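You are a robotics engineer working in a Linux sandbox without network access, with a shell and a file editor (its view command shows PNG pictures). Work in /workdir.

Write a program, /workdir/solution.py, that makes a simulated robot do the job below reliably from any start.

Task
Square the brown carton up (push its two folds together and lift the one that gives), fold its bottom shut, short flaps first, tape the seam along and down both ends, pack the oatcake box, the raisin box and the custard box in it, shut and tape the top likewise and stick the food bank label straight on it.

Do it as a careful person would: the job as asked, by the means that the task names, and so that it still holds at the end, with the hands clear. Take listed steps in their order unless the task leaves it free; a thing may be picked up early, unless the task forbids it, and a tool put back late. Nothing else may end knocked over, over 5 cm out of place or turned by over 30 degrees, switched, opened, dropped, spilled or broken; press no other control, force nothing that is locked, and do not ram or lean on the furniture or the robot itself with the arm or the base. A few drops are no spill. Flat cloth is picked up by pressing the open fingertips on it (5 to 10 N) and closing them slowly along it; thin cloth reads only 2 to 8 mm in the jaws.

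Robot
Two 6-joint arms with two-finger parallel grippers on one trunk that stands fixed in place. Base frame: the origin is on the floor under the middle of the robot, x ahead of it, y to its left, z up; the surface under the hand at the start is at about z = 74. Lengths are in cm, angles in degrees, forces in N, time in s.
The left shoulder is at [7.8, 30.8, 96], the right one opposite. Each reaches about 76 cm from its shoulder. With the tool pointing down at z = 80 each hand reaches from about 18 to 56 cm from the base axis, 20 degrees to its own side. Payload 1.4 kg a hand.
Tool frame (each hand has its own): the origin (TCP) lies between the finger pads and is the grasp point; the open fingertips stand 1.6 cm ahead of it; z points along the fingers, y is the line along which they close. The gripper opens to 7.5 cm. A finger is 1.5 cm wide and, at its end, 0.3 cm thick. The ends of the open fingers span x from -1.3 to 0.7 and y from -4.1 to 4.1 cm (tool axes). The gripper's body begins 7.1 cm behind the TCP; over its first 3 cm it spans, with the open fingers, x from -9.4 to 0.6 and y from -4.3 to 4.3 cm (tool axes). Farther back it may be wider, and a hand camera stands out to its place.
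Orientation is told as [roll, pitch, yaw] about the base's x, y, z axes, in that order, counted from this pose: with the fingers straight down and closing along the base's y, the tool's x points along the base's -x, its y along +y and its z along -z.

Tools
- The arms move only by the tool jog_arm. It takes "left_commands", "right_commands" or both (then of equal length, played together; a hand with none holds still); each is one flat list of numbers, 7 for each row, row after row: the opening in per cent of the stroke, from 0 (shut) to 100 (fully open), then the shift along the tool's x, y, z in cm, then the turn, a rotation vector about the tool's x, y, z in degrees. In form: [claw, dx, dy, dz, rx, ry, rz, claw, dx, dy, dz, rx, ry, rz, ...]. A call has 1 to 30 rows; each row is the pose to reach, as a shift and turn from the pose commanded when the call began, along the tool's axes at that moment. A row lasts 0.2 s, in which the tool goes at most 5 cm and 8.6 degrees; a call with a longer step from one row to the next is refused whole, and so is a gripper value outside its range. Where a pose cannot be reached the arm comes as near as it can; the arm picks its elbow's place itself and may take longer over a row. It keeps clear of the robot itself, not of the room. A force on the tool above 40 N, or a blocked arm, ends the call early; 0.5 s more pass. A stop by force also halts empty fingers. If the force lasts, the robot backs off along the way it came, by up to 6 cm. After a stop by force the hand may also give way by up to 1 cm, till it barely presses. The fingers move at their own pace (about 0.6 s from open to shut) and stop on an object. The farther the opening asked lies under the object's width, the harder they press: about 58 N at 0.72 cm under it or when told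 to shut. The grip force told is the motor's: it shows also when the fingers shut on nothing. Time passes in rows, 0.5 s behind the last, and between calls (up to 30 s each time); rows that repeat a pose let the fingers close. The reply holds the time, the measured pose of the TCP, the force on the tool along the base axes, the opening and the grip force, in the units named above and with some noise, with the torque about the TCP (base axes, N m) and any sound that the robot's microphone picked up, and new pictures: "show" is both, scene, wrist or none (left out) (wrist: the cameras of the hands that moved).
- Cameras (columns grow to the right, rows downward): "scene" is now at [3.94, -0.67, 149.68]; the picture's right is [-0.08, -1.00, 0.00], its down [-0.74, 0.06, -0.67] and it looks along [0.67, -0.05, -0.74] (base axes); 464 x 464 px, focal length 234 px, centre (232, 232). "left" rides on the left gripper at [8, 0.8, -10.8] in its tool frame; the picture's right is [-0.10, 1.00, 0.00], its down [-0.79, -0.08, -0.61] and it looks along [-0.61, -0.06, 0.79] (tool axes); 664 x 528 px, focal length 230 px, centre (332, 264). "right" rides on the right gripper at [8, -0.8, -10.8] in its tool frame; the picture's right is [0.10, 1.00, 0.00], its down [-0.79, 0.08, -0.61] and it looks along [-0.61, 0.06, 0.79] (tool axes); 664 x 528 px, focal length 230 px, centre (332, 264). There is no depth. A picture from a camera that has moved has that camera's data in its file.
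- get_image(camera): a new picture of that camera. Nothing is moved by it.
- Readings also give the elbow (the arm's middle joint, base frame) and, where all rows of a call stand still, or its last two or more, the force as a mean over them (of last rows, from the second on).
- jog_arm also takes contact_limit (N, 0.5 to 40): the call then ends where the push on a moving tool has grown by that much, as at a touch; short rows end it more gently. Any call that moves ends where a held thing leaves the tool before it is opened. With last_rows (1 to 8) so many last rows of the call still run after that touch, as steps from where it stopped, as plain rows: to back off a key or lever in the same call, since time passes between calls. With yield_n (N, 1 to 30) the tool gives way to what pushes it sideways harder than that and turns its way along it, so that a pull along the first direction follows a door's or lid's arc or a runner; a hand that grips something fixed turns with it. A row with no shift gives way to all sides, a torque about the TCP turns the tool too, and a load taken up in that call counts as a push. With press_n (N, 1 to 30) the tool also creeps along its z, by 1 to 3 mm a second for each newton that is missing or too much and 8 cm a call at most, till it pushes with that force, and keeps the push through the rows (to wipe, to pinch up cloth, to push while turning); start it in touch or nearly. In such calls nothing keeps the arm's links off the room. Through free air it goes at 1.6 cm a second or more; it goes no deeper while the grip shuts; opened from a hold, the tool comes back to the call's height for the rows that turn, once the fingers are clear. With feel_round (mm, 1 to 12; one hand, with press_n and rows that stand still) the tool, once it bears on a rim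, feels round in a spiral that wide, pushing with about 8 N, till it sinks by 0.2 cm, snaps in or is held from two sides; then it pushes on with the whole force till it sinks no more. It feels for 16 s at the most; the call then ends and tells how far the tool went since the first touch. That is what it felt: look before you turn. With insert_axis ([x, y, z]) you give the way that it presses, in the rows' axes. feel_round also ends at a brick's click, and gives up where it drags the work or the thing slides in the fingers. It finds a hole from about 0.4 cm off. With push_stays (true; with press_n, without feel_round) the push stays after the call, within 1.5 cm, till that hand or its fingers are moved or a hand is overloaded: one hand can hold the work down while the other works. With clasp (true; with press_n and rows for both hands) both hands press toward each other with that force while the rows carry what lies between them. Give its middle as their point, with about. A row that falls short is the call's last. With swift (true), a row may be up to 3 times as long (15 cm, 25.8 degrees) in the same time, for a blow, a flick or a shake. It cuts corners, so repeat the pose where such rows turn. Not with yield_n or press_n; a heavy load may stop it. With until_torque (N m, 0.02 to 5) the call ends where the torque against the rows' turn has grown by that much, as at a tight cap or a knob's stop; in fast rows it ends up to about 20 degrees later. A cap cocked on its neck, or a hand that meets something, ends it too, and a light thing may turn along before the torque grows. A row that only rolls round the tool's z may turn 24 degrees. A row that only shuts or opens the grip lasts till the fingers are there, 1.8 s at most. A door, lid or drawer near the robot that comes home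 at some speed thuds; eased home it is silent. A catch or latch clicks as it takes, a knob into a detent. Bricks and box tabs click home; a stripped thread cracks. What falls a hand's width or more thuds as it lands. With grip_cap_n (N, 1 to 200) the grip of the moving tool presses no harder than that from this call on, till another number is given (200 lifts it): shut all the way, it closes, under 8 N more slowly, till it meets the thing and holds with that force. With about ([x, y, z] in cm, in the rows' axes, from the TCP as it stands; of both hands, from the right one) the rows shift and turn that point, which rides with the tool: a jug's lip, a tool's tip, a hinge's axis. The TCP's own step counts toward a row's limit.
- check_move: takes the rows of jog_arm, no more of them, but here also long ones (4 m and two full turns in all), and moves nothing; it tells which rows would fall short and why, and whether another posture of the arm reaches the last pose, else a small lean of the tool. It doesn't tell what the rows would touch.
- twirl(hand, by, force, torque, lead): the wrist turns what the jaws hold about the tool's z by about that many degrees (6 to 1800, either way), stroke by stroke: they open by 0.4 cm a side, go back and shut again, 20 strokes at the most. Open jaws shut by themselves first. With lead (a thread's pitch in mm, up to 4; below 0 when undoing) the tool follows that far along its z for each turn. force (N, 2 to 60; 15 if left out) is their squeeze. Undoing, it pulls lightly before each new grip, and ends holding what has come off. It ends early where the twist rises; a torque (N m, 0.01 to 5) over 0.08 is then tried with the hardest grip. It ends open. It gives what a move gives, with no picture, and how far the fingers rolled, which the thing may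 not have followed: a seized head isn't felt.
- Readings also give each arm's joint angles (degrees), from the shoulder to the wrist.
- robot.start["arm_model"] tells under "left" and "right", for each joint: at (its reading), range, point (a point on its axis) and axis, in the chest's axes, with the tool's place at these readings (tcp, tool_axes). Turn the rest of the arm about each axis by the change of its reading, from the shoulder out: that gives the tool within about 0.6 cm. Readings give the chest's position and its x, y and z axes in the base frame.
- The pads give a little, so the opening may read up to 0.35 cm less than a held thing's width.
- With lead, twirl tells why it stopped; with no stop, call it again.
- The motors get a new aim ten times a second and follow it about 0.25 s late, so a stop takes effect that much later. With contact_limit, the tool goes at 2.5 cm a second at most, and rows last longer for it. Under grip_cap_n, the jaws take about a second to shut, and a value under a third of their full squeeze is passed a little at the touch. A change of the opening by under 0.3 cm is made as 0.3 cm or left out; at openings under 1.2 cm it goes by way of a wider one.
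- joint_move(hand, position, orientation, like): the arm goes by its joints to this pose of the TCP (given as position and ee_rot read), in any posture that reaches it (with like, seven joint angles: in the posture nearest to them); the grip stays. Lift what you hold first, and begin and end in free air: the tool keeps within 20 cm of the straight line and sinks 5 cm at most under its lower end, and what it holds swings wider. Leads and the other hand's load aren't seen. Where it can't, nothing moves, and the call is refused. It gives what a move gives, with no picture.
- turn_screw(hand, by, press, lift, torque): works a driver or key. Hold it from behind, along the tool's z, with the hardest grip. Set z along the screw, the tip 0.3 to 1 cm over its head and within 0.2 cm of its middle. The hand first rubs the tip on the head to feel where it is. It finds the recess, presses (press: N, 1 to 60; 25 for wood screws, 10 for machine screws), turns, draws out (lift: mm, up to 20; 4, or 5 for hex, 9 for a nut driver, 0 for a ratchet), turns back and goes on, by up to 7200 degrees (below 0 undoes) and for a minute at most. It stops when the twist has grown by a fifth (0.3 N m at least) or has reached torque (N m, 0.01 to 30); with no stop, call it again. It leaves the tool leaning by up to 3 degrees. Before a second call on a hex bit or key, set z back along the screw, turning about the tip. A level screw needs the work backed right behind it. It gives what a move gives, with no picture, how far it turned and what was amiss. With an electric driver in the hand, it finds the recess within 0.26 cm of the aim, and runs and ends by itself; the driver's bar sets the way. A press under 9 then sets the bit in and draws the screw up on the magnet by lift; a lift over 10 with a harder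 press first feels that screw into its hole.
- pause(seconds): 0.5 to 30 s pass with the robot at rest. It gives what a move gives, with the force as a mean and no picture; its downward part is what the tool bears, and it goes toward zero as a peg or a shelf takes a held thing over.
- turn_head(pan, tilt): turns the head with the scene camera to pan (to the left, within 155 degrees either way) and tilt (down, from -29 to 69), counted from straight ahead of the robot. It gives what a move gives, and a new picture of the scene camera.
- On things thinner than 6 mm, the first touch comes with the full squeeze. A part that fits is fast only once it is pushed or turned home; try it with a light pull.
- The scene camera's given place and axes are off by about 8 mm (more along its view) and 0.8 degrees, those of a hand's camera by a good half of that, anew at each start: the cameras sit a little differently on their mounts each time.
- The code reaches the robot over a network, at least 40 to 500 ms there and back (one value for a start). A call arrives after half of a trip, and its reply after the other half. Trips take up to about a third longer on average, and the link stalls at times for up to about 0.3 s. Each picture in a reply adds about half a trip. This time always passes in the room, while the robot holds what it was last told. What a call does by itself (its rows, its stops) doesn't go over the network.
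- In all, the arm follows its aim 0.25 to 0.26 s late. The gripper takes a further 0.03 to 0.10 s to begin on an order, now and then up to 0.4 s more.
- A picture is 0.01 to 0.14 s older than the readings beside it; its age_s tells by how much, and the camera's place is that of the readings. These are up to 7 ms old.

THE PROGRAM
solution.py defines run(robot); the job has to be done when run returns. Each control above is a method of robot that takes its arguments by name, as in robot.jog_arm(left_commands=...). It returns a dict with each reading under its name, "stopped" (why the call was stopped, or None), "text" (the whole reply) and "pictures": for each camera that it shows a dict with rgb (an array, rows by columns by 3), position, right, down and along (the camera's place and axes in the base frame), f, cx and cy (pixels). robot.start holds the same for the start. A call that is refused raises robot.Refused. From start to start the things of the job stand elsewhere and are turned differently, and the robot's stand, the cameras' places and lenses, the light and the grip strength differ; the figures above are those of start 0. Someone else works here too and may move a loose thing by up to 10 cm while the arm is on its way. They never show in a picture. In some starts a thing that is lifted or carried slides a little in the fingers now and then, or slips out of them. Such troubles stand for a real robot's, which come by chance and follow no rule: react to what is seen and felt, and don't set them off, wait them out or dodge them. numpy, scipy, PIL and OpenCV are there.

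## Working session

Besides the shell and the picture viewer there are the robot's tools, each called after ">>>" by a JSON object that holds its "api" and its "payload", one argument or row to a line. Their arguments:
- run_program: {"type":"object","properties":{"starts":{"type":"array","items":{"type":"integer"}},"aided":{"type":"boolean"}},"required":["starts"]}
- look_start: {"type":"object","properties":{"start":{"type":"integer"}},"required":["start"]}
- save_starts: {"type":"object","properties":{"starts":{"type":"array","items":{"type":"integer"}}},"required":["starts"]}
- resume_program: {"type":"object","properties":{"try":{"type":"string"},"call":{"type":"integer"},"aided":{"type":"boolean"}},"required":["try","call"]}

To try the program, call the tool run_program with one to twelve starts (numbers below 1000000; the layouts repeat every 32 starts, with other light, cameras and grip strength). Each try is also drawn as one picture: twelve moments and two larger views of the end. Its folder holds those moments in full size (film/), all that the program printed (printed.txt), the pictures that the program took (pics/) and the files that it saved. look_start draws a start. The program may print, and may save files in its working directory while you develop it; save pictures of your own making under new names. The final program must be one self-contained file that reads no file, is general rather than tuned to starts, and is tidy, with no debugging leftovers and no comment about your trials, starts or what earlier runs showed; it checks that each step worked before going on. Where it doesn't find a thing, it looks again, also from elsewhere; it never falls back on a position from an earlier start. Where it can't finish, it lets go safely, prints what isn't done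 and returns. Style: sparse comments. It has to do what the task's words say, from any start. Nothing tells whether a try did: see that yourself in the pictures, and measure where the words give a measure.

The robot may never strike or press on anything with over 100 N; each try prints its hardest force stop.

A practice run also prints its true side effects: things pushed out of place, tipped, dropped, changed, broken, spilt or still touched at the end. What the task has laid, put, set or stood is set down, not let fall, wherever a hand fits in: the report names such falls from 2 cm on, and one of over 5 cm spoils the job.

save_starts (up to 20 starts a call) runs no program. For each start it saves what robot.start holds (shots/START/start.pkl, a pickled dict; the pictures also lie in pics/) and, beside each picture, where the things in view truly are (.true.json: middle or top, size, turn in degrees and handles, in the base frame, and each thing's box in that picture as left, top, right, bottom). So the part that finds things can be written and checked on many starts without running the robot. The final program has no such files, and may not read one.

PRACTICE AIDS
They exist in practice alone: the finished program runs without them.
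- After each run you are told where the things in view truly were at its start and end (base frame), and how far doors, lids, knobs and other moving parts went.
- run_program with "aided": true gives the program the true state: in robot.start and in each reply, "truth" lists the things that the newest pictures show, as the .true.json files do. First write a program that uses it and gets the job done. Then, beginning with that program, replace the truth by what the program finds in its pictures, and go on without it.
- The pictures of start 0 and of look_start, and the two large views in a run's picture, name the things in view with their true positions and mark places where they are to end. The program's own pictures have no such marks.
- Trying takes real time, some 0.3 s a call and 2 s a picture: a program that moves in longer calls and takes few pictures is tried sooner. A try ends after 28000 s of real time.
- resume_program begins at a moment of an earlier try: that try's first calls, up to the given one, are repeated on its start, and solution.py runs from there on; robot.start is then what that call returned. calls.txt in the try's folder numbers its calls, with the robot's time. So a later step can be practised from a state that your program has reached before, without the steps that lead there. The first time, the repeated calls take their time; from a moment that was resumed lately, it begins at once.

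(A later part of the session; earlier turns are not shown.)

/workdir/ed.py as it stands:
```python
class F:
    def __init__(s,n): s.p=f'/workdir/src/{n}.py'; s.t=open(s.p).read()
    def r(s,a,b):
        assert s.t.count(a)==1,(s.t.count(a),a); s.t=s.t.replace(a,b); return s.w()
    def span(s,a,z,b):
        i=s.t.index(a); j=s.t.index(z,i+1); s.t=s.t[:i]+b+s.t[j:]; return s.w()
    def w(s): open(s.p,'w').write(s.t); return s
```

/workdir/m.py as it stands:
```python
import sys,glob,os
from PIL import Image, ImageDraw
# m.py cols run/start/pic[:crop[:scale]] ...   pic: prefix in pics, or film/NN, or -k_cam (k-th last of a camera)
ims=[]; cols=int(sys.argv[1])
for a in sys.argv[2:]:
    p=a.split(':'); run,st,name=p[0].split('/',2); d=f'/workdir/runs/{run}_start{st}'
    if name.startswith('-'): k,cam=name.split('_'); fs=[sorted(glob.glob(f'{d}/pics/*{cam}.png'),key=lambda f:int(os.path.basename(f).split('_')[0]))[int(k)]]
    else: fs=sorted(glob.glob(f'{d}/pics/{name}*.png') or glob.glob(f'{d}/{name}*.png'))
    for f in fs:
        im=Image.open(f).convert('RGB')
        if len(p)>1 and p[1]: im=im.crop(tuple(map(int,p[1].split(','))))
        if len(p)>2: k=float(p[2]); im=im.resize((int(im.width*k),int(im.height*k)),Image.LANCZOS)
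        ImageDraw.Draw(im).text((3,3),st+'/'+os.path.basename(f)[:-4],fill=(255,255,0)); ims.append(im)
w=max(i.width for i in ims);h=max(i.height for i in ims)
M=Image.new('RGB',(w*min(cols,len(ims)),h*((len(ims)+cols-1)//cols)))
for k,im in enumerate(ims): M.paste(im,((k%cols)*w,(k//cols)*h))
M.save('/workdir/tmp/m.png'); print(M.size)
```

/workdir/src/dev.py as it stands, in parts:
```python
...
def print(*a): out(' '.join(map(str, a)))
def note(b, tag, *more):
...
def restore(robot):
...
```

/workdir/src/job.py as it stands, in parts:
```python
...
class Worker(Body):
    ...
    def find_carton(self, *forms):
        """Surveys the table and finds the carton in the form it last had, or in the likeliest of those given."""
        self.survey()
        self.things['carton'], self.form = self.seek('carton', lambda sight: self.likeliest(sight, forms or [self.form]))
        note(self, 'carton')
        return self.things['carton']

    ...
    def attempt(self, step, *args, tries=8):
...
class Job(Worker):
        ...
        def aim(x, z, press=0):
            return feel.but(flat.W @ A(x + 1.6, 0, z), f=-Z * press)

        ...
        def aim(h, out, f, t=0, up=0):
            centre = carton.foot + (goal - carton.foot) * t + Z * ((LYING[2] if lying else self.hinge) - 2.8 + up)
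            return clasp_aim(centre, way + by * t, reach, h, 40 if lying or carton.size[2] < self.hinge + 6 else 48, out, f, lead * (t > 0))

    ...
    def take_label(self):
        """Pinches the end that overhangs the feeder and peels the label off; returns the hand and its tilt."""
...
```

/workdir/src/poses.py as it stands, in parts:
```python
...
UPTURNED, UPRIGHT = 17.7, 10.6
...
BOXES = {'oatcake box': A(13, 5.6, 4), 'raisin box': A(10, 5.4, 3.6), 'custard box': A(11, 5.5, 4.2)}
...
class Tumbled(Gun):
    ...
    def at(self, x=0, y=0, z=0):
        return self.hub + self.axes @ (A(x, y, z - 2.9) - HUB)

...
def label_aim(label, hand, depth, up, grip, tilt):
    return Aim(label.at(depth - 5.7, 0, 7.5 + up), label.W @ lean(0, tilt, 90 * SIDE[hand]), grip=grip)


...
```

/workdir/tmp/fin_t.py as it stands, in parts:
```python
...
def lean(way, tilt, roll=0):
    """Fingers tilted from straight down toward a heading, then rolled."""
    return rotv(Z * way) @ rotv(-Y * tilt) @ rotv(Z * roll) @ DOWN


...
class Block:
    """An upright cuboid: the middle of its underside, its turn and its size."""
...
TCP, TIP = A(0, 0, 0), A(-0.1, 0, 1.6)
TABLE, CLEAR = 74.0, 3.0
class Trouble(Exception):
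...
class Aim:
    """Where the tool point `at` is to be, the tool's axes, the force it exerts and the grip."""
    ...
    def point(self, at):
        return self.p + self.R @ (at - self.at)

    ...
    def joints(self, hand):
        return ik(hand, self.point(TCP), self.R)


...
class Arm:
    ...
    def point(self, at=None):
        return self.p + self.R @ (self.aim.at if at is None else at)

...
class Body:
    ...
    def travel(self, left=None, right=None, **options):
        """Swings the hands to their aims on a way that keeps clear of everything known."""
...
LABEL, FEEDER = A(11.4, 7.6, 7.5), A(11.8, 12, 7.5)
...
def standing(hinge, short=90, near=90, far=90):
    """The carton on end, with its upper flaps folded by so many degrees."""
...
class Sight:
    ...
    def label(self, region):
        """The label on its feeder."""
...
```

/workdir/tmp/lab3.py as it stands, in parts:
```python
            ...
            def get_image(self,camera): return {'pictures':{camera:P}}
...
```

>>> {"api": "run_program", "payload": {
  "starts": [3075,3085,3086],
  "aided": true
}}

```text
start 3075: the program ran to its end; ended at 9 s after 6 calls; force stops 0; side effects: none; picture: runs/174_start3075/film.png
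truly, at the start (base frame, cm): brown carton middle [47.0, -7.5, 74.2], turned -90.0 degrees; oatcake box middle [34.4, 17.0, 76.0], turned 64.0 degrees; brown carton inside top [42.5, -7.5, 81.8], turned -90.0 degrees; raisin box middle [47.7, 17.2, 75.8], turned 84.0 degrees; custard box middle [58.7, 15.9, 76.1], turned -134.0 degrees; food bank label middle [69.0, 5.0, 81.5], turned -90.0 degrees; brown carton left bottom flap middle [38.5, -4.0, 74.8], turned to 0.0 degrees (shut 90.0, open 0.0); brown carton front bottom flap middle [38.1, -7.5, 74.2], turned to 0.0 degrees (shut 90.0, open 0.0); brown carton back bottom flap middle [38.1, -22.5, 75.1], turned to 0.0 degrees (shut 90.0, open 0.0); brown carton left wall middle [47.0, -4.0, 74.8], turned to 2.0 degrees (shut 90.0, open 0.0); brown carton back wall middle [47.0, -22.5, 75.1], turned to 178.0 degrees (shut 90.0, open 0.0); brown carton left top flap middle [55.5, -4.0, 74.8], turned to 0.0 degrees (shut 90.0, open 0.0); brown carton front top flap middle [55.9, -7.5, 74.2], turned to 0.0 degrees (shut 90.0, open 0.0); brown carton back top flap middle [55.9, -22.5, 75.1], turned to 0.0 degrees (shut 90.0, open 0.0); label feeder middle [71.6, 5.0, 77.7], turned -90.0 degrees
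truly, at the end (base frame, cm): brown carton middle [47.0, -7.5, 74.2], turned -90.0 degrees; oatcake box middle [34.4, 17.0, 76.0], turned 64.0 degrees; brown carton inside top [42.5, -7.5, 81.8], turned -90.0 degrees; raisin box middle [47.7, 17.2, 75.8], turned 84.0 degrees; custard box middle [58.7, 15.9, 76.1], turned -134.0 degrees; food bank label middle [69.0, 5.0, 81.5], turned -90.0 degrees; brown carton right bottom flap middle [38.5, -26.0, 74.4], turned to -0.0 degrees (shut 90.0, open 0.0); brown carton back bottom flap middle [38.1, -22.5, 75.1], turned to 0.0 degrees (shut 90.0, open 0.0)
truly, parts that move: brown carton left bottom flap turns from 90 (shut) to 0 (open) degrees: 0 at the start, 0 to 0 on the way, 0 at the end; brown carton front bottom flap turns from 90 (shut) to 0 (open) degrees: 0 at the start, 0 to 0 on the way, 0 at the end; brown carton back bottom flap turns from 90 (shut) to 0 (open) degrees: 0 at the start, 0 to 0 on the way, 0 at the end; brown carton left wall turns from 90 (shut) to 0 (open) degrees: 2 at the start, 2 to 2 on the way, 2 at the end; brown carton back wall turns from 90 (shut) to 0 (open) degrees: 178 at the start, 178 to 178 on the way, 178 at the end; brown carton left top flap turns from 90 (shut) to 0 (open) degrees: 0 at the start, 0 to 0 on the way, 0 at the end; brown carton front top flap turns from 90 (shut) to 0 (open) degrees: 0 at the start, 0 to 0 on the way, 0 at the end; brown carton back top flap turns from 90 (shut) to 0 (open) degrees: 0 at the start, 0 to 0 on the way, 0 at the end
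END begin 4.6

start 3085: the program ran to its end; ended at 7 s after 6 calls; force stops 0; side effects: none; picture: runs/174_start3085/film.png
truly, at the start (base frame, cm): brown carton middle [42.0, -17.5, 74.2], turned -90.0 degrees; oatcake box middle [28.8, 11.6, 76.0], turned -104.0 degrees; brown carton inside top [37.5, -17.5, 81.8], turned -90.0 degrees; raisin box middle [41.0, 5.0, 75.8], turned -94.0 degrees; custard box middle [51.6, 9.0, 76.1], turned 53.0 degrees; food bank label middle [64.0, -5.0, 81.5], turned -90.0 degrees; brown carton left bottom flap middle [33.5, -14.0, 74.8], turned to 0.0 degrees (shut 90.0, open 0.0); brown carton front bottom flap middle [33.1, -17.5, 74.2], turned to 0.0 degrees (shut 90.0, open 0.0); brown carton left wall middle [42.0, -14.0, 74.8], turned to 2.0 degrees (shut 90.0, open 0.0); brown carton back bottom flap middle [33.1, -32.5, 75.1], turned to 0.0 degrees (shut 90.0, open 0.0); brown carton back wall middle [42.0, -32.5, 75.1], turned to 178.0 degrees (shut 90.0, open 0.0); brown carton left top flap middle [50.5, -14.0, 74.8], turned to 0.0 degrees (shut 90.0, open 0.0); brown carton front top flap middle [50.9, -17.5, 74.2], turned to 0.0 degrees (shut 90.0, open 0.0); brown carton back top flap middle [50.9, -32.5, 75.1], turned to 0.0 degrees (shut 90.0, open 0.0)
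truly, at the end (base frame, cm): brown carton middle [42.0, -17.5, 74.2], turned -90.0 degrees; oatcake box middle [28.8, 11.6, 76.0], turned -104.0 degrees; raisin box middle [41.0, 5.0, 75.8], turned -94.0 degrees; custard box middle [51.6, 9.0, 76.1], turned 53.0 degrees; food bank label middle [64.0, -5.0, 81.5], turned -90.0 degrees; brown carton right bottom flap middle [33.5, -36.0, 74.4], turned to -0.0 degrees (shut 90.0, open 0.0); brown carton back bottom flap middle [33.1, -32.5, 75.1], turned to 0.0 degrees (shut 90.0, open 0.0); brown carton back wall middle [42.0, -32.5, 75.1], turned to 178.0 degrees (shut 90.0, open 0.0); red tape gun middle [48.4, -54.6, 76.9], turned 10.0 degrees; brown carton front bottom flap middle [33.1, -17.5, 74.2], turned to 0.0 degrees (shut 90.0, open 0.0)
truly, parts that move: brown carton left bottom flap turns from 90 (shut) to 0 (open) degrees: 0 at the start, 0 to 0 on the way, 0 at the end; brown carton front bottom flap turns from 90 (shut) to 0 (open) degrees: 0 at the start, 0 to 0 on the way, 0 at the end; brown carton left wall turns from 90 (shut) to 0 (open) degrees: 2 at the start, 2 to 2 on the way, 2 at the end; brown carton back bottom flap turns from 90 (shut) to 0 (open) degrees: 0 at the start, 0 to 0 on the way, 0 at the end; brown carton back wall turns from 90 (shut) to 0 (open) degrees: 178 at the start, 178 to 178 on the way, 178 at the end; brown carton left top flap turns from 90 (shut) to 0 (open) degrees: 0 at the start, 0 to 0 on the way, 0 at the end; brown carton front top flap turns from 90 (shut) to 0 (open) degrees: 0 at the start, 0 to 0 on the way, 0 at the end; brown carton back top flap turns from 90 (shut) to 0 (open) degrees: 0 at the start, 0 to 0 on the way, 0 at the end
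END begin 3.9

start 3086: the program ran to its end; ended at 11 s after 6 calls; force stops 0; side effects: none; picture: runs/174_start3086/film.png
truly, at the start (base frame, cm): brown carton middle [42.0, -17.5, 74.2], turned -90.0 degrees; oatcake box middle [29.5, 14.3, 76.0], turned -99.0 degrees; brown carton inside top [37.5, -17.5, 81.8], turned -90.0 degrees; raisin box middle [29.3, 1.9, 75.8], turned -4.0 degrees; custard box middle [58.5, 7.7, 76.1], turned 157.0 degrees; food bank label middle [64.0, -5.0, 81.5], turned -90.0 degrees; brown carton front bottom flap middle [33.1, -17.5, 74.2], turned to 0.0 degrees (shut 90.0, open 0.0); brown carton left bottom flap middle [33.5, -14.0, 74.8], turned to 0.0 degrees (shut 90.0, open 0.0); brown carton left wall middle [42.0, -14.0, 74.8], turned to 2.0 degrees (shut 90.0, open 0.0); brown carton back bottom flap middle [33.1, -32.5, 75.1], turned to 0.0 degrees (shut 90.0, open 0.0); brown carton back wall middle [42.0, -32.5, 75.1], turned to 178.0 degrees (shut 90.0, open 0.0); brown carton left top flap middle [50.5, -14.0, 74.8], turned to 0.0 degrees (shut 90.0, open 0.0); brown carton front top flap middle [50.9, -17.5, 74.2], turned to 0.0 degrees (shut 90.0, open 0.0); brown carton back top flap middle [50.9, -32.5, 75.1], turned to 0.0 degrees (shut 90.0, open 0.0); label feeder middle [66.6, -5.0, 77.7], turned -90.0 degrees; red tape gun middle [48.4, -54.6, 76.9], turned 10.0 degrees
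truly, at the end (base frame, cm): brown carton middle [42.0, -17.5, 74.2], turned -90.0 degrees; oatcake box middle [29.5, 14.3, 76.0], turned -99.0 degrees; brown carton inside top [37.5, -17.5, 81.8], turned -90.0 degrees; raisin box middle [29.3, 1.9, 75.8], turned -4.0 degrees; custard box middle [58.5, 7.7, 76.1], turned 157.0 degrees; food bank label middle [64.0, -5.0, 81.5], turned -90.0 degrees; brown carton back bottom flap middle [33.1, -32.5, 75.1], turned to 0.0 degrees (shut 90.0, open 0.0); brown carton back wall middle [42.0, -32.5, 75.1], turned to 178.0 degrees (shut 90.0, open 0.0); red tape gun middle [48.4, -54.6, 76.9], turned 10.0 degrees; brown carton front bottom flap middle [33.1, -17.5, 74.2], turned to 0.0 degrees (shut 90.0, open 0.0); brown carton back top flap middle [50.9, -32.5, 75.1], turned to 0.0 degrees (shut 90.0, open 0.0)
truly, parts that move: brown carton front bottom flap turns from 90 (shut) to 0 (open) degrees: 0 at the start, 0 to 0 on the way, 0 at the end; brown carton left bottom flap turns from 90 (shut) to 0 (open) degrees: 0 at the start, 0 to 0 on the way, 0 at the end; brown carton left wall turns from 90 (shut) to 0 (open) degrees: 2 at the start, 2 to 2 on the way, 2 at the end; brown carton back bottom flap turns from 90 (shut) to 0 (open) degrees: 0 at the start, 0 to 0 on the way, 0 at the end; brown carton back wall turns from 90 (shut) to 0 (open) degrees: 178 at the start, 178 to 178 on the way, 178 at the end; brown carton left top flap turns from 90 (shut) to 0 (open) degrees: 0 at the start, 0 to 0 on the way, 0 at the end; brown carton front top flap turns from 90 (shut) to 0 (open) degrees: 0 at the start, 0 to 0 on the way, 0 at the end; brown carton back top flap turns from 90 (shut) to 0 (open) degrees: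 0 at the start, 0 to 0 on the way, 0 at the end
END begin 5.1
```

```bash
cd /workdir && cat > src/x7.py <<'E'
def run(robot):
    b = restore(robot); b.packed = list(BOXES); b.hinge = UPRIGHT; b.form = standing(UPRIGHT); b.limp = False
    for n in BOXES: del b.things[n]
    for a in b.arm.values(): a.grip = min(100, a.width / 0.075); a.aim.grip = a.grip
    b.find_carton()
    one = b.one
    def spy(hand, aims, **o):
        one(hand, aims, **o); robot.get_image(camera=hand); robot.get_image(camera='right'); a = b.arm[hand]
        note(b, 'done', a.aim.p, a.point(TIP), a.width, a.force, 'food bank label')
    b.one = spy
    b.travel(right=Aim(b.label.at(-4, -14, 9), lean(90, 65), TCP, grip=100))
    print(b.take_label(), b.label.foot, b.label.yaw)
    robot.get_image(camera='scene'); robot.turn_head(pan=150, tilt=-20)
E
python3 mk.py 174_start3075@begin tries=2 loud=done,unmoved,pinch x7; grep -h -A1 "unmoved.*label" runs/167_*/full.txt runs/154_*/full.txt | grep unmoved | cut -c1-90
```

```text
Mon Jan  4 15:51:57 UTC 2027
resume 174_start3075 call ['2', '4.6', 's', 'turn_head'] 4.6
undefined: set()
[unmoved t1882] label [-0.4 0.6] 0.00 Le[-0.3 -0.1 -0.1] lw=88 rtf=92
[unmoved t1328] label [0.5 -0.1] 0.00 Le[-0.2 -0.2 0.3] lw=87 rtf=96
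[unmoved t1166] label [-0.6 0.2] 0.00 Le[-0.2 -0.3 0.2] lw=88
[unmoved t1122] label [-0. -0.4] 0.00 Re[0.1 0.1 0.2] lw=87 rtf=98
[unmoved t1204] label [0.7 -0.2] 0.00 Le[-0. -0.  0.4] lw=87 rtf=96
[unmoved t1273] label [-0.  0.3] 0.00 Re[-0.2 0.1 0.6] lw=88 rtf=96
[unmoved t1186] label [-0.3 -0.1] 0.00 Le[-0.2 -0.2 0.1] lw=89 rtf=94
[unmoved t1451] label [0.1 -0.1] 0.00 Le[0.4 -0.1 1.2] rtf=95
[unmoved t1112] label [0.1 0.2] 0.00 Le[-0. -0.4 0.2] lw=88 rtf=94
[unmoved t1172] label [0.1 -0.5] 0.00 Re[0.2 0.2 0.3] btf=89 lw=88 rtf=91
[unmoved t2118] label [-0.2 0.5] 0.00 Le[-0.2 0.1 -0.1] lw=88 rtf=91
[unmoved t1446] label [0.2 0.3] 0.00 Le[0.1 0.1 0.4] lw=89 rtf=95
[unmoved t1247] label [0.3 0.3] 0.00 Re[0.6 -0.5 0.7] lw=87 rtf=97
[unmoved t1271] label [-0.3 -0.4] 0.00 Re[0.2 0.3 0.3] lw=88 rtf=97
[unmoved t1465] label [-0.5 0.1] 0.00 Le[0. -0.2 0.2] btf=89 lw=89 rtf=92
[unmoved t1389] label [0.9 -0.4] 0.00 Le[-0.1 0.  0.2] lw=87 rtf=96
[unmoved t1142] label [0.7 0.1] 0.00 Le[-0.1 -0.2 0.2] lw=87 rtf=96
[unmoved t1433] label [-0.3 0.1] 0.00 Le[-0.1 0.1 0.3] lw=88 rtf=95
[unmoved t1377] label [0.1 -0.2] 0.00 Le[0.3 0. 0.8] lw=88 rtf=94
[unmoved t1272] label [-0.1 -0. ] 0.00 Le[-0.1 -0.2 0.4] lw=87 rtf=95
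[unmoved t1258] label [0. -0.4] 0.00 Le[-0. -0.3 0.4] lw=87 rtf=96
[unmoved t1406] label [0.2 -0.1] 0.00 Re[0. 0.3 0.3] lw=88 rtf=96
[unmoved t1574] label [-0.1 0.1] 0.00 Le[-0.1 -0.2 0.4] lw=87 rtf=94
[unmoved t1377] label [-0.4 0. ] 0.00 Re[-0.2 0. -0.5] lw=88 rtf=96
```

>>> {"api": "resume_program", "payload": {
  "try": "173_start3075",
  "call": 669,
  "aided": true
}}

```text
start 3075: the program crashed; ended at 1204 s after 2 calls; force stops 0; side effects: none; picture: runs/175_start3075/film.png
truly, at the start (base frame, cm): brown carton middle [47.0, -7.5, 74.2], turned -90.0 degrees; oatcake box middle [34.4, 17.0, 76.0], turned 64.0 degrees; brown carton inside top [42.5, -7.5, 81.8], turned -90.0 degrees; raisin box middle [47.7, 17.2, 75.8], turned 84.0 degrees; custard box middle [58.7, 15.9, 76.1], turned -134.0 degrees; food bank label middle [69.0, 5.0, 81.5], turned -90.0 degrees; brown carton left bottom flap middle [38.5, -4.0, 74.8], turned to 0.0 degrees (shut 90.0, open 0.0); brown carton front bottom flap middle [38.1, -7.5, 74.2], turned to 0.0 degrees (shut 90.0, open 0.0); brown carton back bottom flap middle [38.1, -22.5, 75.1], turned to 0.0 degrees (shut 90.0, open 0.0); brown carton left wall middle [47.0, -4.0, 74.8], turned to 2.0 degrees (shut 90.0, open 0.0); brown carton back wall middle [47.0, -22.5, 75.1], turned to 178.0 degrees (shut 90.0, open 0.0); brown carton left top flap middle [55.5, -4.0, 74.8], turned to 0.0 degrees (shut 90.0, open 0.0); brown carton front top flap middle [55.9, -7.5, 74.2], turned to 0.0 degrees (shut 90.0, open 0.0); brown carton back top flap middle [55.9, -22.5, 75.1], turned to 0.0 degrees (shut 90.0, open 0.0); label feeder middle [71.6, 5.0, 77.7], turned -90.0 degrees
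truly, at the end (base frame, cm): brown carton middle [47.2, -0.2, 79.2], turned -86.0 degrees; oatcake box middle [42.9, 2.1, 76.7], turned 97.0 degrees; brown carton inside top [39.5, -0.8, 74.8], turned -86.0 degrees; raisin box middle [35.4, 1.1, 76.4], turned 99.0 degrees; custard box middle [41.0, 2.8, 80.8], turned -172.0 degrees; food bank label middle [69.0, 5.0, 81.5], turned -90.0 degrees
truly, parts that move: brown carton left bottom flap turns from 90 (shut) to 0 (open) degrees: 0 at the start, 0 to 155.4 on the way, 89.7 at the end; brown carton front bottom flap turns from 90 (shut) to 0 (open) degrees: 0 at the start, -4 to 90.4 on the way, 90 at the end; brown carton back bottom flap turns from 90 (shut) to 0 (open) degrees: 0 at the start, -2.2 to 90.4 on the way, 90 at the end; brown carton left wall turns from 90 (shut) to 0 (open) degrees: 2 at the start, 2 to 135 on the way, 87.8 at the end; brown carton back wall turns from 90 (shut) to 0 (open) degrees: 178 at the start, 45 to 178 on the way, 92.2 at the end; brown carton left top flap turns from 90 (shut) to 0 (open) degrees: 0 at the start, 0 to 97 on the way, 89.7 at the end; brown carton front top flap turns from 90 (shut) to 0 (open) degrees: 0 at the start, -1.5 to 90.3 on the way, 90 at the end; brown carton back top flap turns from 90 (shut) to 0 (open) degrees: 0 at the start, -3.6 to 90.3 on the way, 89.5 at the end
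Traceback (most recent call last):
  File "solution.py", line 2265, in run
    b.travel(right=Aim(b.label.at(-4, -14, 9), lean(90, 65), TCP, grip=100))
    ~~~~~~~~^^^^^^^^^^^^^^^^^^^^^^^^^^^^^^^^^^^^^^^^^^^^^^^^^^^^^^^^^^^^^^^^
  File "solution.py", line 375, in travel
    raise Trouble('a place is out of reach')
<run_path>.Trouble: a place is out of reach
```

```bash
cd /workdir && cd tmp && python3 - <<'E'
from fin_t import *
l=Block((69,5,TABLE),0,LABEL)
for at in ((-6,-12,9),(-8,-11,9),(-9,-12,10)):
  for w in (45,55,65):
    print(at,w,[round(Aim(l.at(*at),lean(w,t),TCP).joints('right')[1]) for t in (60,70,80)])
E
cd ..; sed -i 's/b.label.at(-4, -14, 9), lean(90, 65)/b.label.at(-6, -12, 9), lean(55, 70)/' src/x7.py; python3 mk.py 174_start3075@begin tries=2 loud=done,unmoved,pinch x7
```

```text
(-6, -12, 9) 45 [26, 34, 37]
(-6, -12, 9) 55 [22, 29, 33]
(-6, -12, 9) 65 [16, 22, 27]
(-8, -11, 9) 45 [31, 39, 33]
(-8, -11, 9) 55 [27, 34, 38]
(-8, -11, 9) 65 [21, 28, 32]
(-9, -12, 10) 45 [35, 42, 33]
(-9, -12, 10) 55 [30, 38, 38]
(-9, -12, 10) 65 [24, 31, 35]
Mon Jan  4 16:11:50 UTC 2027
resume 174_start3075 call ['2', '4.6', 's', 'turn_head'] 4.6
undefined: set()
```

>>> {"api": "resume_program", "payload": {
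  "try": "173_start3075",
  "call": 669,
  "aided": true
}}

```text
start 3075: the program ran to its end; ended at 1230 s after 25 calls; force stops 0; side effects: none; picture: runs/176_start3075/film.png
truly, at the start (base frame, cm): brown carton middle [47.0, -7.5, 74.2], turned -90.0 degrees; oatcake box middle [34.4, 17.0, 76.0], turned 64.0 degrees; brown carton inside top [42.5, -7.5, 81.8], turned -90.0 degrees; raisin box middle [47.7, 17.2, 75.8], turned 84.0 degrees; custard box middle [58.7, 15.9, 76.1], turned -134.0 degrees; food bank label middle [69.0, 5.0, 81.5], turned -90.0 degrees; brown carton left bottom flap middle [38.5, -4.0, 74.8], turned to 0.0 degrees (shut 90.0, open 0.0); brown carton front bottom flap middle [38.1, -7.5, 74.2], turned to 0.0 degrees (shut 90.0, open 0.0); brown carton back bottom flap middle [38.1, -22.5, 75.1], turned to 0.0 degrees (shut 90.0, open 0.0); brown carton left wall middle [47.0, -4.0, 74.8], turned to 2.0 degrees (shut 90.0, open 0.0); brown carton back wall middle [47.0, -22.5, 75.1], turned to 178.0 degrees (shut 90.0, open 0.0); brown carton left top flap middle [55.5, -4.0, 74.8], turned to 0.0 degrees (shut 90.0, open 0.0); brown carton front top flap middle [55.9, -7.5, 74.2], turned to 0.0 degrees (shut 90.0, open 0.0); brown carton back top flap middle [55.9, -22.5, 75.1], turned to 0.0 degrees (shut 90.0, open 0.0); label feeder middle [71.6, 5.0, 77.7], turned -90.0 degrees
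truly, at the end (base frame, cm): brown carton middle [47.2, -0.2, 79.2], turned -86.0 degrees; food bank label middle [69.0, 5.0, 81.5], turned -90.0 degrees; label feeder middle [71.6, 5.0, 77.7], turned -90.0 degrees; brown carton front top flap middle [43.4, -0.5, 84.3], turned to 90.0 degrees (shut 90.0, open 0.0); brown carton left top flap middle [39.1, 6.3, 83.9], turned to 89.7 degrees (shut 90.0, open 0.0); brown carton left wall middle [38.7, 10.1, 79.2], turned to 87.8 degrees (shut 90.0, open 0.0); carton leaflet middle [87.9, -30.0, 87.3], turned -90.0 degrees
truly, parts that move: brown carton left bottom flap turns from 90 (shut) to 0 (open) degrees: 0 at the start, 0 to 0 on the way, 0 at the end; brown carton front bottom flap turns from 90 (shut) to 0 (open) degrees: 0 at the start, 0 to 90 on the way, 90 at the end; brown carton back bottom flap turns from 90 (shut) to 0 (open) degrees: 0 at the start, 0 to 90 on the way, 90 at the end; brown carton left wall turns from 90 (shut) to 0 (open) degrees: 2 at the start, 2 to 87.8 on the way, 87.8 at the end; brown carton back wall turns from 90 (shut) to 0 (open) degrees: 178 at the start, 92.2 to 178 on the way, 92.2 at the end; brown carton left top flap turns from 90 (shut) to 0 (open) degrees: 0 at the start, 0 to 89.7 on the way, 89.7 at the end; brown carton front top flap turns from 90 (shut) to 0 (open) degrees: 0 at the start, 0 to 90 on the way, 90 at the end; brown carton back top flap turns from 90 (shut) to 0 (open) degrees: 0 at the start, 0 to 89.5 on the way, 89.5 at the end
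[unmoved t1213] label [-0.4 -0.1] 0.00 Le[0.4 0.1 0.5] Re[0.1 0.4 0.5] rtf=92
[done t1214] [61.1 4.8 81.8] [61.7 5.3 82. ] 3.89 [-5.6 2.4 2.5] foo[69.0, 5.0, 81.5] y-90 t0 Le[0.5 0.4 0.2] Re[0.1 0.5 0.5] rtf=92
[done t1219] [63.7 4.8 80.2] [63.8 5.3 80.2] 3.89 [-4.2 1.5 2.2] foo[69.0, 5.0, 81.5] y-90 t0 Le[0.1 0.4 -0. ] Re[0.1 0.5 0.5] 
[done t1221] [64.1 4.8 80.8] [64.2 5.1 80.7] 2.40 [0.5 -0.2 0.1] foo[69.0, 5.0, 81.5] y-90 t0 Le[0.1 0.3 -0.1] Re[0.1 0.5 0.5] 
[done t1223] [64.6 4.8 81.6] [64.7 5.2 81.1] 0.00 [-1.6 0.7 -1.3] foo[69.0, 5.0, 81.5] y-90 t0 Le[0.  0.3 -0.5] Re[0.1 0.5 0.5] 
[pinch t1223] left 55 foo[69.0, 5.0, 81.5] y-90 t0 Le[0.  0.3 -0.5] Re[0.1 0.5 0.5] 
[done t1226] [60.3 4.8 92.9] [60.8 5.3 92.2] 0.00 [5.4 -2.1 -0.5] foo[69.0, 5.0, 81.5] y-90 t0 Le[0.5 0.5 -0.7] Re[0.1 0.5 0.5] 
('left', 55) [68.4 4.9 74. ] 0.0
```

```bash
cd /workdir && python3 m.py 4 176/3075/-5_right:220,130,420,300:2 176/3075/-4_right:220,130,420,300:2 176/3075/-3_right:220,130,420,300:2 176/3075/-2_right:220,130,420,300:2 176/3075/-5_left:230,160,430,330:2 176/3075/-4_left:230,160,430,330:2 176/3075/-3_left:230,160,430,330:2 176/3075/-2_left:230,160,430,330:2; grep -h "^\[pinch " runs/167_*/full.txt runs/154_*/full.txt | cut -c1-100; grep -n "def feeder_parts" -A10 src/*.py
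```

```text
(1600, 680)
[pinch t1889] left 48 foo[63.3, 7.1, 82.9] y-101 t7 Le[0.7 -0.2 1.3] lw=88 rtf=92
[pinch t1335] left 55 foo[62.5, -0.3, 83.0] y-93 t9 Le[0.4 -0.1 1.3] rtf=96
[pinch t1172] left 55 foo[69.3, 5.0, 82.5] y-89 t1 Le[0.3 0. 0.1] 
[pinch t1127] right 55 foo[70.8, -10.8, 82.7] y-63 t3 Re[0.3 -0.  0.8] lw=87 rtf=98
[pinch t1212] left 55 foo[71.9, 12.7, 82.3] y-95 t0 Le[-0.4 0.1 -0.6] rtf=96
[pinch t1281] right 55 foo[67.4, 3.4, 82.8] y-76 t3 Re[0. 0.1 0.8] lw=88
[pinch t1193] left 55 foo[70.8, -0.1, 82.7] y-110 t0 Le[0.1 -0.1 0.3] rtf=94
[pinch t1460] left 55 foo[64.3, -5.0, 82.6] y-90 t0 Le[0.1 0.2 0.4] rtf=95
[pinch t1120] left 62 foo[77.3, 12.9, 82.4] y-120 t1 Le[0.1 -0.2 0.3] rtf=94
[pinch t1180] right 55 foo[62.5, 8.6, 81.8] y-57 t0 Re[-0.5 -0.4 -0.5] btf=89 lw=88 rtf=91
[pinch t2127] left 55 foo[62.2, 7.7, 82.6] y-99 t1 Le[0.1 0.1 0.4] lw=88 rtf=91
[pinch t1455] left 55 foo[66.7, 20.5, 82.6] y-111 t0 Le[0.2 -0.2 0.3] rtf=95
[pinch t1255] right 55 foo[59.7, -7.5, 82.8] y-89 t3 Re[0.6 0.2 1.1] lw=87 rtf=97
[pinch t1279] right 55 foo[74.4, -9.9, 82.8] y-89 t5 Re[0. -0.1 0.9] lw=88 rtf=97
[pinch t1470] left 55 foo[69.3, 5.0, 82.5] y-89 t1 Le[0.2 0.2 0.2] btf=89 rtf=92
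[pinch t1400] left 55 foo[69.1, 10.0, 82.2] y-90 t0 Le[-0.4 0.3 -0.7] rtf=96
[pinch t1150] left 55 foo[71.9, 12.7, 82.3] y-94 t0 Le[-0.3 0.1 -0.5] rtf=96
[pinch t1442] left 55 foo[70.9, 0.0, 82.7] y-108 t3 Le[0.1 0. 0.6] lw=88 rtf=95
[pinch t1387] left 55 foo[64.5, -5.3, 82.6] y-90 t1 Le[0.3 0.1 0.5] lw=88 rtf=94
[pinch t1280] left 62 foo[77.4, 13.2, 82.4] y-119 t0 Le[0.1 -0.  0.3] rtf=95
[pinch t1265] left 55 foo[70.7, -1.5, 82.6] y-92 t1 Le[0.2 -0.1 0.3] rtf=96
[pinch t1416] right 55 foo[68.8, 7.1, 82.6] y-64 t0 Re[0.4 0.2 0.7] lw=88
[pinch t1580] left 55 foo[72.2, 16.0, 82.8] y-117 t7 Le[0.6 -0.1 1. ] lw=87 rtf=94
[pinch t1387] right 55 foo[72.3, -15.2, 83.1] y-89 t15 Re[0.6 -0.1 1.7] lw=88
src/eyes.py:216:def feeder_parts(x, y, yaw):
src/eyes.py-217-    """The feeder's body, and the white part of the label on it."""
src/eyes.py-218-    label = Block((x, y, TABLE), yaw, LABEL)
src/eyes.py-219-    return [Block(label.at(2.6), yaw, FEEDER).corners(), Block(label.at(-1.1, 0, 7.5), yaw, (9.2, 7.6, 0)).corners()]
src/eyes.py-220-
src/eyes.py-221-
src/eyes.py-222-def tube_parts(x, y, yaw, angle):
src/eyes.py-223-    tube, angle = Block((x, y, TABLE), yaw, TUBE), max(angle, 15)
src/eyes.py-224-    return [[tube.at(u, v - up * cos(angle), up * sin(angle) + 0.4 * (up > 0)) for u in (-12.3, 12.3) for v in (-11.1, 11.1) for up in (0, 15.2)]]
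src/eyes.py-225-
src/eyes.py-226-
```

View /workdir/tmp/m.png

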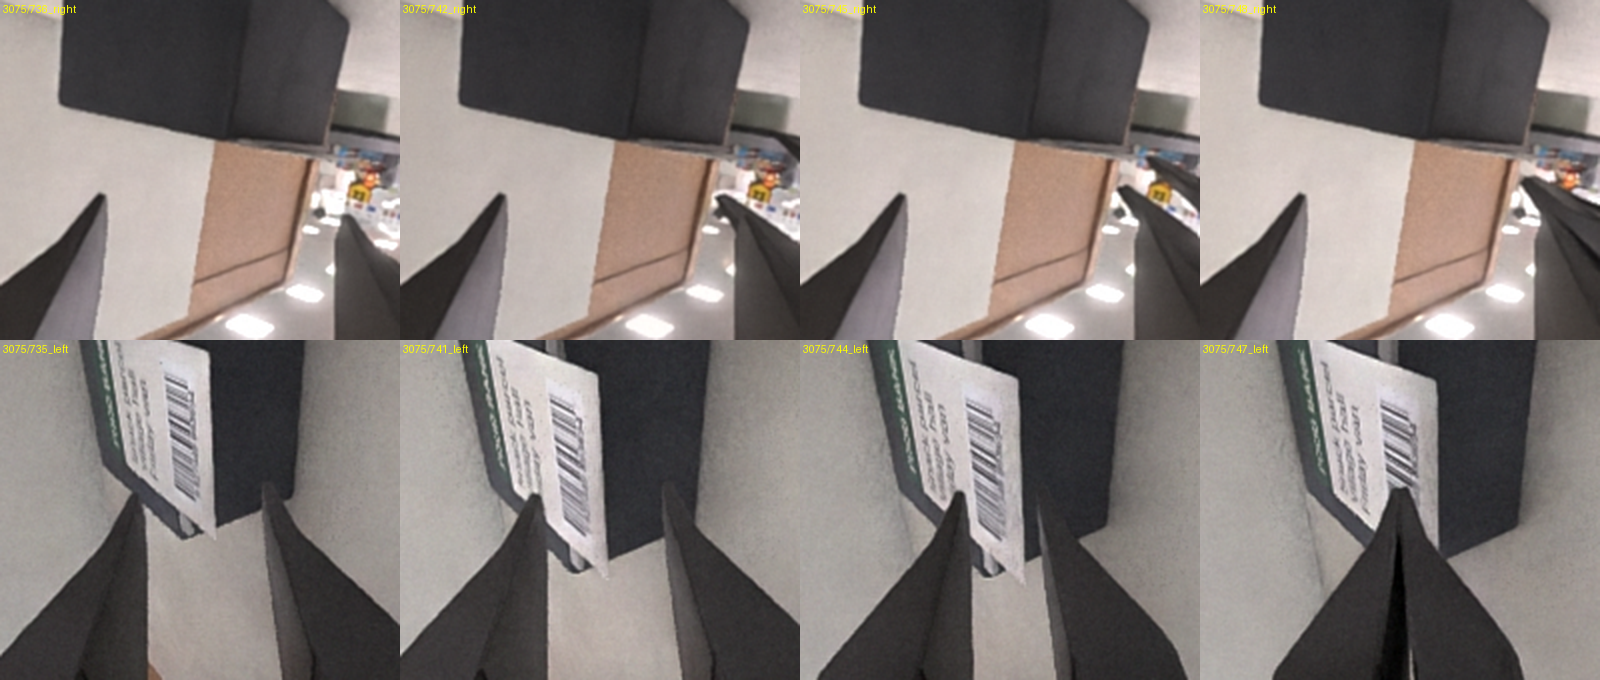

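```bash
cd /workdir && python3 - <<'E'
from ed import F
F('job').r("""        self.one(hand, label_aim(label, hand, -1.2, 0.9, 50, tilt))
""","""        label = Block(label.foot + self.arm[hand].R[:, 2] * 0.8 * (self.missed.count('label') % 3), label.yaw, LABEL)  # deeper after a miss
        self.one(hand, label_aim(label, hand, -1.2, 0.9, 50, tilt))
""")
F('job').r("""            self.arm[hand].loose = False
            raise Trouble('the label is not in the hand')
""","""            self.arm[hand].loose = False
            self.missed.append('label')
            raise Trouble('the label is not in the hand')
""")
E
cat > src/x7.py <<'E'
def run(robot):
    b = restore(robot); b.packed = list(BOXES); b.hinge = UPRIGHT; b.form = standing(UPRIGHT); b.limp = False
    for n in BOXES: del b.things[n]
    for a in b.arm.values(): a.grip = min(100, a.width / 0.075); a.aim.grip = a.grip
    try: b.attempt(b.stick_label, tries=4); b.attempt(b.smooth_label, tries=1)
    except Trouble as e: print('TROUBLE', e)
    robot.get_image(camera='scene'); robot.turn_head(pan=150, tilt=-20)
E
python3 mk.py 174_start3075@begin loud=done,pinch,over,laid x7;  awk '$2<150' runs/173_start3085/calls.txt | sed 's/ s / /; s/jog_arm/j/; s/get_image/IMG/' | tr '\n' ';'; ls runs/173_start3085/pics/*.png | awk -F/ '{print $4}' | awk -F_ '$1<130' | tr '\n' ' '
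```

```text
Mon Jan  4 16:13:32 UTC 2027
resume 174_start3075 call ['2', '4.6', 's', 'turn_head'] 4.6
undefined: set()
1 2.7 j;2 3.9 turn_head;3 4.0 IMG;4 4.1 IMG;5 4.5 IMG;6 7.9 j;7 8.7 j;8 8.7 IMG;9 11.1 j;10 13.8 j;11 13.9 IMG;12 19.9 j;13 20.7 j;14 20.7 IMG;15 21.7 j;16 22.5 j;17 23.2 j;18 24.4 j;19 27.6 j;20 28.7 j;21 31.5 j;22 33.3 j;23 34.6 j;24 35.6 j;25 40.2 j;26 40.2 IMG;27 44.0 j;28 44.8 j;29 44.9 IMG;30 45.7 j;31 46.9 j;32 50.3 j;33 52.9 j;34 54.4 j;35 55.2 j;36 56.9 j;37 57.6 j;38 59.3 j;39 60.2 j;40 61.9 j;41 65.2 j;42 65.3 IMG;43 69.1 j;44 69.9 j;45 69.9 IMG;46 70.8 j;47 71.6 j;48 72.4 j;49 73.1 j;50 74.3 j;51 77.3 j;52 78.4 j;53 81.2 j;54 83.0 j;55 84.3 j;56 85.3 j;57 87.5 j;58 87.5 IMG;59 92.8 j;60 93.6 j;61 93.6 IMG;62 94.5 j;63 95.3 j;64 96.0 j;65 96.8 j;66 98.0 j;67 100.9 j;68 102.1 j;69 104.7 j;70 106.4 j;71 107.8 j;72 108.8 j;73 113.3 j;74 113.4 IMG;75 113.8 IMG;76 114.2 IMG;77 120.2 j;78 120.2 IMG;79 121.5 j;80 122.8 j;81 127.1 j;82 128.9 j;83 132.9 j;84 132.9 IMG;85 138.4 j;86 138.4 IMG;87 140.1 j;88 141.6 j;89 143.2 j;90 146.0 j;91 147.5 j;92 149.7 j;000_left.png 000_right.png 000_scene.png 002_scene.png 003_scene.png 004_scene.png 005_scene.png 008_left.png 012_scene.png 016_left.png 031_scene.png 034_left.png 051_scene.png 054_left.png 070_scene.png 074_left.png 090_scene.png 091_scene.png 092_scene.png 095_scene.png 102_scene.png 104_scene.png 119_scene.png 122_scene.png 127_scene.png 
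```

>>> {"api": "resume_program", "payload": {
  "try": "173_start3075",
  "call": 669,
  "aided": true
}}

```text
start 3075: the program ran to its end; ended at 1316 s after 59 calls; force stops 0; side effects: none; picture: runs/177_start3075/film.png
truly, at the start (base frame, cm): brown carton middle [47.0, -7.5, 74.2], turned -90.0 degrees; oatcake box middle [34.4, 17.0, 76.0], turned 64.0 degrees; brown carton inside top [42.5, -7.5, 81.8], turned -90.0 degrees; raisin box middle [47.7, 17.2, 75.8], turned 84.0 degrees; custard box middle [58.7, 15.9, 76.1], turned -134.0 degrees; food bank label middle [69.0, 5.0, 81.5], turned -90.0 degrees; brown carton left bottom flap middle [38.5, -4.0, 74.8], turned to 0.0 degrees (shut 90.0, open 0.0); brown carton front bottom flap middle [38.1, -7.5, 74.2], turned to 0.0 degrees (shut 90.0, open 0.0); brown carton back bottom flap middle [38.1, -22.5, 75.1], turned to 0.0 degrees (shut 90.0, open 0.0); brown carton left wall middle [47.0, -4.0, 74.8], turned to 2.0 degrees (shut 90.0, open 0.0); brown carton back wall middle [47.0, -22.5, 75.1], turned to 178.0 degrees (shut 90.0, open 0.0); brown carton left top flap middle [55.5, -4.0, 74.8], turned to 0.0 degrees (shut 90.0, open 0.0); brown carton front top flap middle [55.9, -7.5, 74.2], turned to 0.0 degrees (shut 90.0, open 0.0); brown carton back top flap middle [55.9, -22.5, 75.1], turned to 0.0 degrees (shut 90.0, open 0.0); label feeder middle [71.6, 5.0, 77.7], turned -90.0 degrees
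truly, at the end (base frame, cm): brown carton middle [47.2, -0.1, 79.2], turned -85.0 degrees; food bank label middle [42.5, -0.8, 84.6], turned -174.0 degrees; brown carton front top flap middle [43.4, -0.4, 84.3], turned to 90.0 degrees (shut 90.0, open 0.0); label feeder middle [71.6, 5.0, 77.7], turned -90.0 degrees
truly, parts that move: brown carton left bottom flap turns from 90 (shut) to 0 (open) degrees: 0 at the start, 0 to 0 on the way, 0 at the end; brown carton front bottom flap turns from 90 (shut) to 0 (open) degrees: 0 at the start, 0 to 90 on the way, 90 at the end; brown carton back bottom flap turns from 90 (shut) to 0 (open) degrees: 0 at the start, 0 to 90 on the way, 90 at the end; brown carton left wall turns from 90 (shut) to 0 (open) degrees: 2 at the start, 2 to 2 on the way, 2 at the end; brown carton back wall turns from 90 (shut) to 0 (open) degrees: 178 at the start, 92.2 to 178 on the way, 92.2 at the end; brown carton left top flap turns from 90 (shut) to 0 (open) degrees: 0 at the start, 0 to 89.7 on the way, 89.7 at the end; brown carton front top flap turns from 90 (shut) to 0 (open) degrees: 0 at the start, 0 to 90 on the way, 90 at the end; brown carton back top flap turns from 90 (shut) to 0 (open) degrees: 0 at the start, 0 to 89.5 on the way, 89.5 at the end
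[pinch t1217] left 55 foo[69.0, 5.0, 81.5] y-90 t0 Le[0.1 0.2 0. ] rtf=92
[over t1227] foo[69.0, 5.0, 81.5] y-90 t0 4.50 None None Le[-0.1 -0.1 -0. ] rtf=92
stick_label: the label is not in the hand
[pinch t1247] left 55 foo[69.3, 5.1, 82.6] y-89 t2 Le[0.3 -0.  0.5] rtf=92
[over t1256] foo[36.1, 1.5, 93.3] y-173 t46 4.86 [1. -0.8 0. ] 7.70 Le[-0.  0. -0.1] rtf=92
[laid t1264] foo[42.5, -1.2, 85.7] y-175 t4 Le[0.3 0.1 -0.1] rtf=92
[done t1288] foo[42.5, -0.8, 84.6] y-174 t0 4.50 [3.5 0.3 10.8] 6.26
```

```bash
cd /workdir && cat > src/x8.py <<'E'
def run(robot):
    b = restore(robot)
    for a in b.arm.values(): a.grip = min(100, a.width / 0.075); a.aim.grip = a.grip
    try: b.attempt(b.clear_table, tries=1)
    except Trouble as e: print('TROUBLE', e)
    robot.get_image(camera='scene'); robot.turn_head(pan=150, tilt=-20)
E
python3 mk.py 174_start3085@begin loud=box,trace x8; python3 m.py 3 173/3085/031_scene:90,130,290,280:2.4 173/3085/034_left:170,110,500,360:1.45 173/3085/051_scene:90,130,290,280:2.4
```

```text
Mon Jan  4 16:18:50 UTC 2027
resume 174_start3085 call ['2', '3.9', 's', 'turn_head'] 3.9
undefined: set()
(1440, 362)
```

>>> {"api": "resume_program", "payload": {
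  "try": "173_start3085",
  "call": 25,
  "aided": true
}}

```text
start 3085: the program ran to its end; ended at 65 s after 19 calls; force stops 0; side effects: oatcake box was let fall 3 cm into its place; picture: runs/178_start3085/film.png
truly, at the start (base frame, cm): brown carton middle [42.0, -17.5, 74.2], turned -90.0 degrees; oatcake box middle [28.8, 11.6, 76.0], turned -104.0 degrees; brown carton inside top [37.5, -17.5, 81.8], turned -90.0 degrees; raisin box middle [41.0, 5.0, 75.8], turned -94.0 degrees; custard box middle [51.6, 9.0, 76.1], turned 53.0 degrees; food bank label middle [64.0, -5.0, 81.5], turned -90.0 degrees; brown carton left bottom flap middle [33.5, -14.0, 74.8], turned to 0.0 degrees (shut 90.0, open 0.0); brown carton front bottom flap middle [33.1, -17.5, 74.2], turned to 0.0 degrees (shut 90.0, open 0.0); brown carton left wall middle [42.0, -14.0, 74.8], turned to 2.0 degrees (shut 90.0, open 0.0); brown carton back bottom flap middle [33.1, -32.5, 75.1], turned to 0.0 degrees (shut 90.0, open 0.0); brown carton back wall middle [42.0, -32.5, 75.1], turned to 178.0 degrees (shut 90.0, open 0.0); brown carton left top flap middle [50.5, -14.0, 74.8], turned to 0.0 degrees (shut 90.0, open 0.0); brown carton front top flap middle [50.9, -17.5, 74.2], turned to 0.0 degrees (shut 90.0, open 0.0); brown carton back top flap middle [50.9, -32.5, 75.1], turned to 0.0 degrees (shut 90.0, open 0.0)
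truly, at the end (base frame, cm): brown carton middle [42.0, -17.5, 74.2], turned -90.0 degrees; oatcake box middle [31.8, 6.7, 76.0], turned -103.0 degrees; raisin box middle [41.0, 5.0, 75.8], turned -94.0 degrees; brown carton left bottom flap middle [33.5, -14.0, 74.8], turned to 0.0 degrees (shut 90.0, open 0.0); brown carton left wall middle [42.0, -14.0, 74.8], turned to 2.0 degrees (shut 90.0, open 0.0); brown carton front bottom flap middle [33.1, -17.5, 74.2], turned to 0.0 degrees (shut 90.0, open 0.0); brown carton left top flap middle [50.5, -14.0, 74.8], turned to 0.0 degrees (shut 90.0, open 0.0); brown carton front top flap middle [50.9, -17.5, 74.2], turned to 0.0 degrees (shut 90.0, open 0.0); brown carton back bottom flap middle [33.1, -32.5, 75.1], turned to 0.0 degrees (shut 90.0, open 0.0); brown carton back wall middle [42.0, -32.5, 75.1], turned to 178.0 degrees (shut 90.0, open 0.0); red tape gun middle [48.4, -54.6, 76.9], turned 10.0 degrees; brown carton back top flap middle [50.9, -32.5, 75.1], turned to 0.0 degrees (shut 90.0, open 0.0)
truly, parts that move: brown carton left bottom flap turns from 90 (shut) to 0 (open) degrees: 0 at the start, 0 to 0 on the way, 0 at the end; brown carton front bottom flap turns from 90 (shut) to 0 (open) degrees: 0 at the start, 0 to 0 on the way, 0 at the end; brown carton left wall turns from 90 (shut) to 0 (open) degrees: 2 at the start, 2 to 2 on the way, 2 at the end; brown carton back bottom flap turns from 90 (shut) to 0 (open) degrees: 0 at the start, 0 to 0 on the way, 0 at the end; brown carton back wall turns from 90 (shut) to 0 (open) degrees: 178 at the start, 178 to 178 on the way, 178 at the end; brown carton left top flap turns from 90 (shut) to 0 (open) degrees: 0 at the start, 0 to 0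 on the way, 0 at the end; brown carton front top flap turns from 90 (shut) to 0 (open) degrees: 0 at the start, 0 to 0 on the way, 0 at the end; brown carton back top flap turns from 90 (shut) to 0 (open) degrees: 0 at the start, 0 to 0 on the way, 0 at the end
[box t53] oat[31.7, 6.8, 76.0] y-104 t0 5.50 Le[-0.2 0. -0.2] lw=2
  ! t56 stopped in row 3 (left hand): the held thing left the tool; the commanded pose is now the measured one
clear_table: an arm was stopped
TROUBLE an arm was stopped
```

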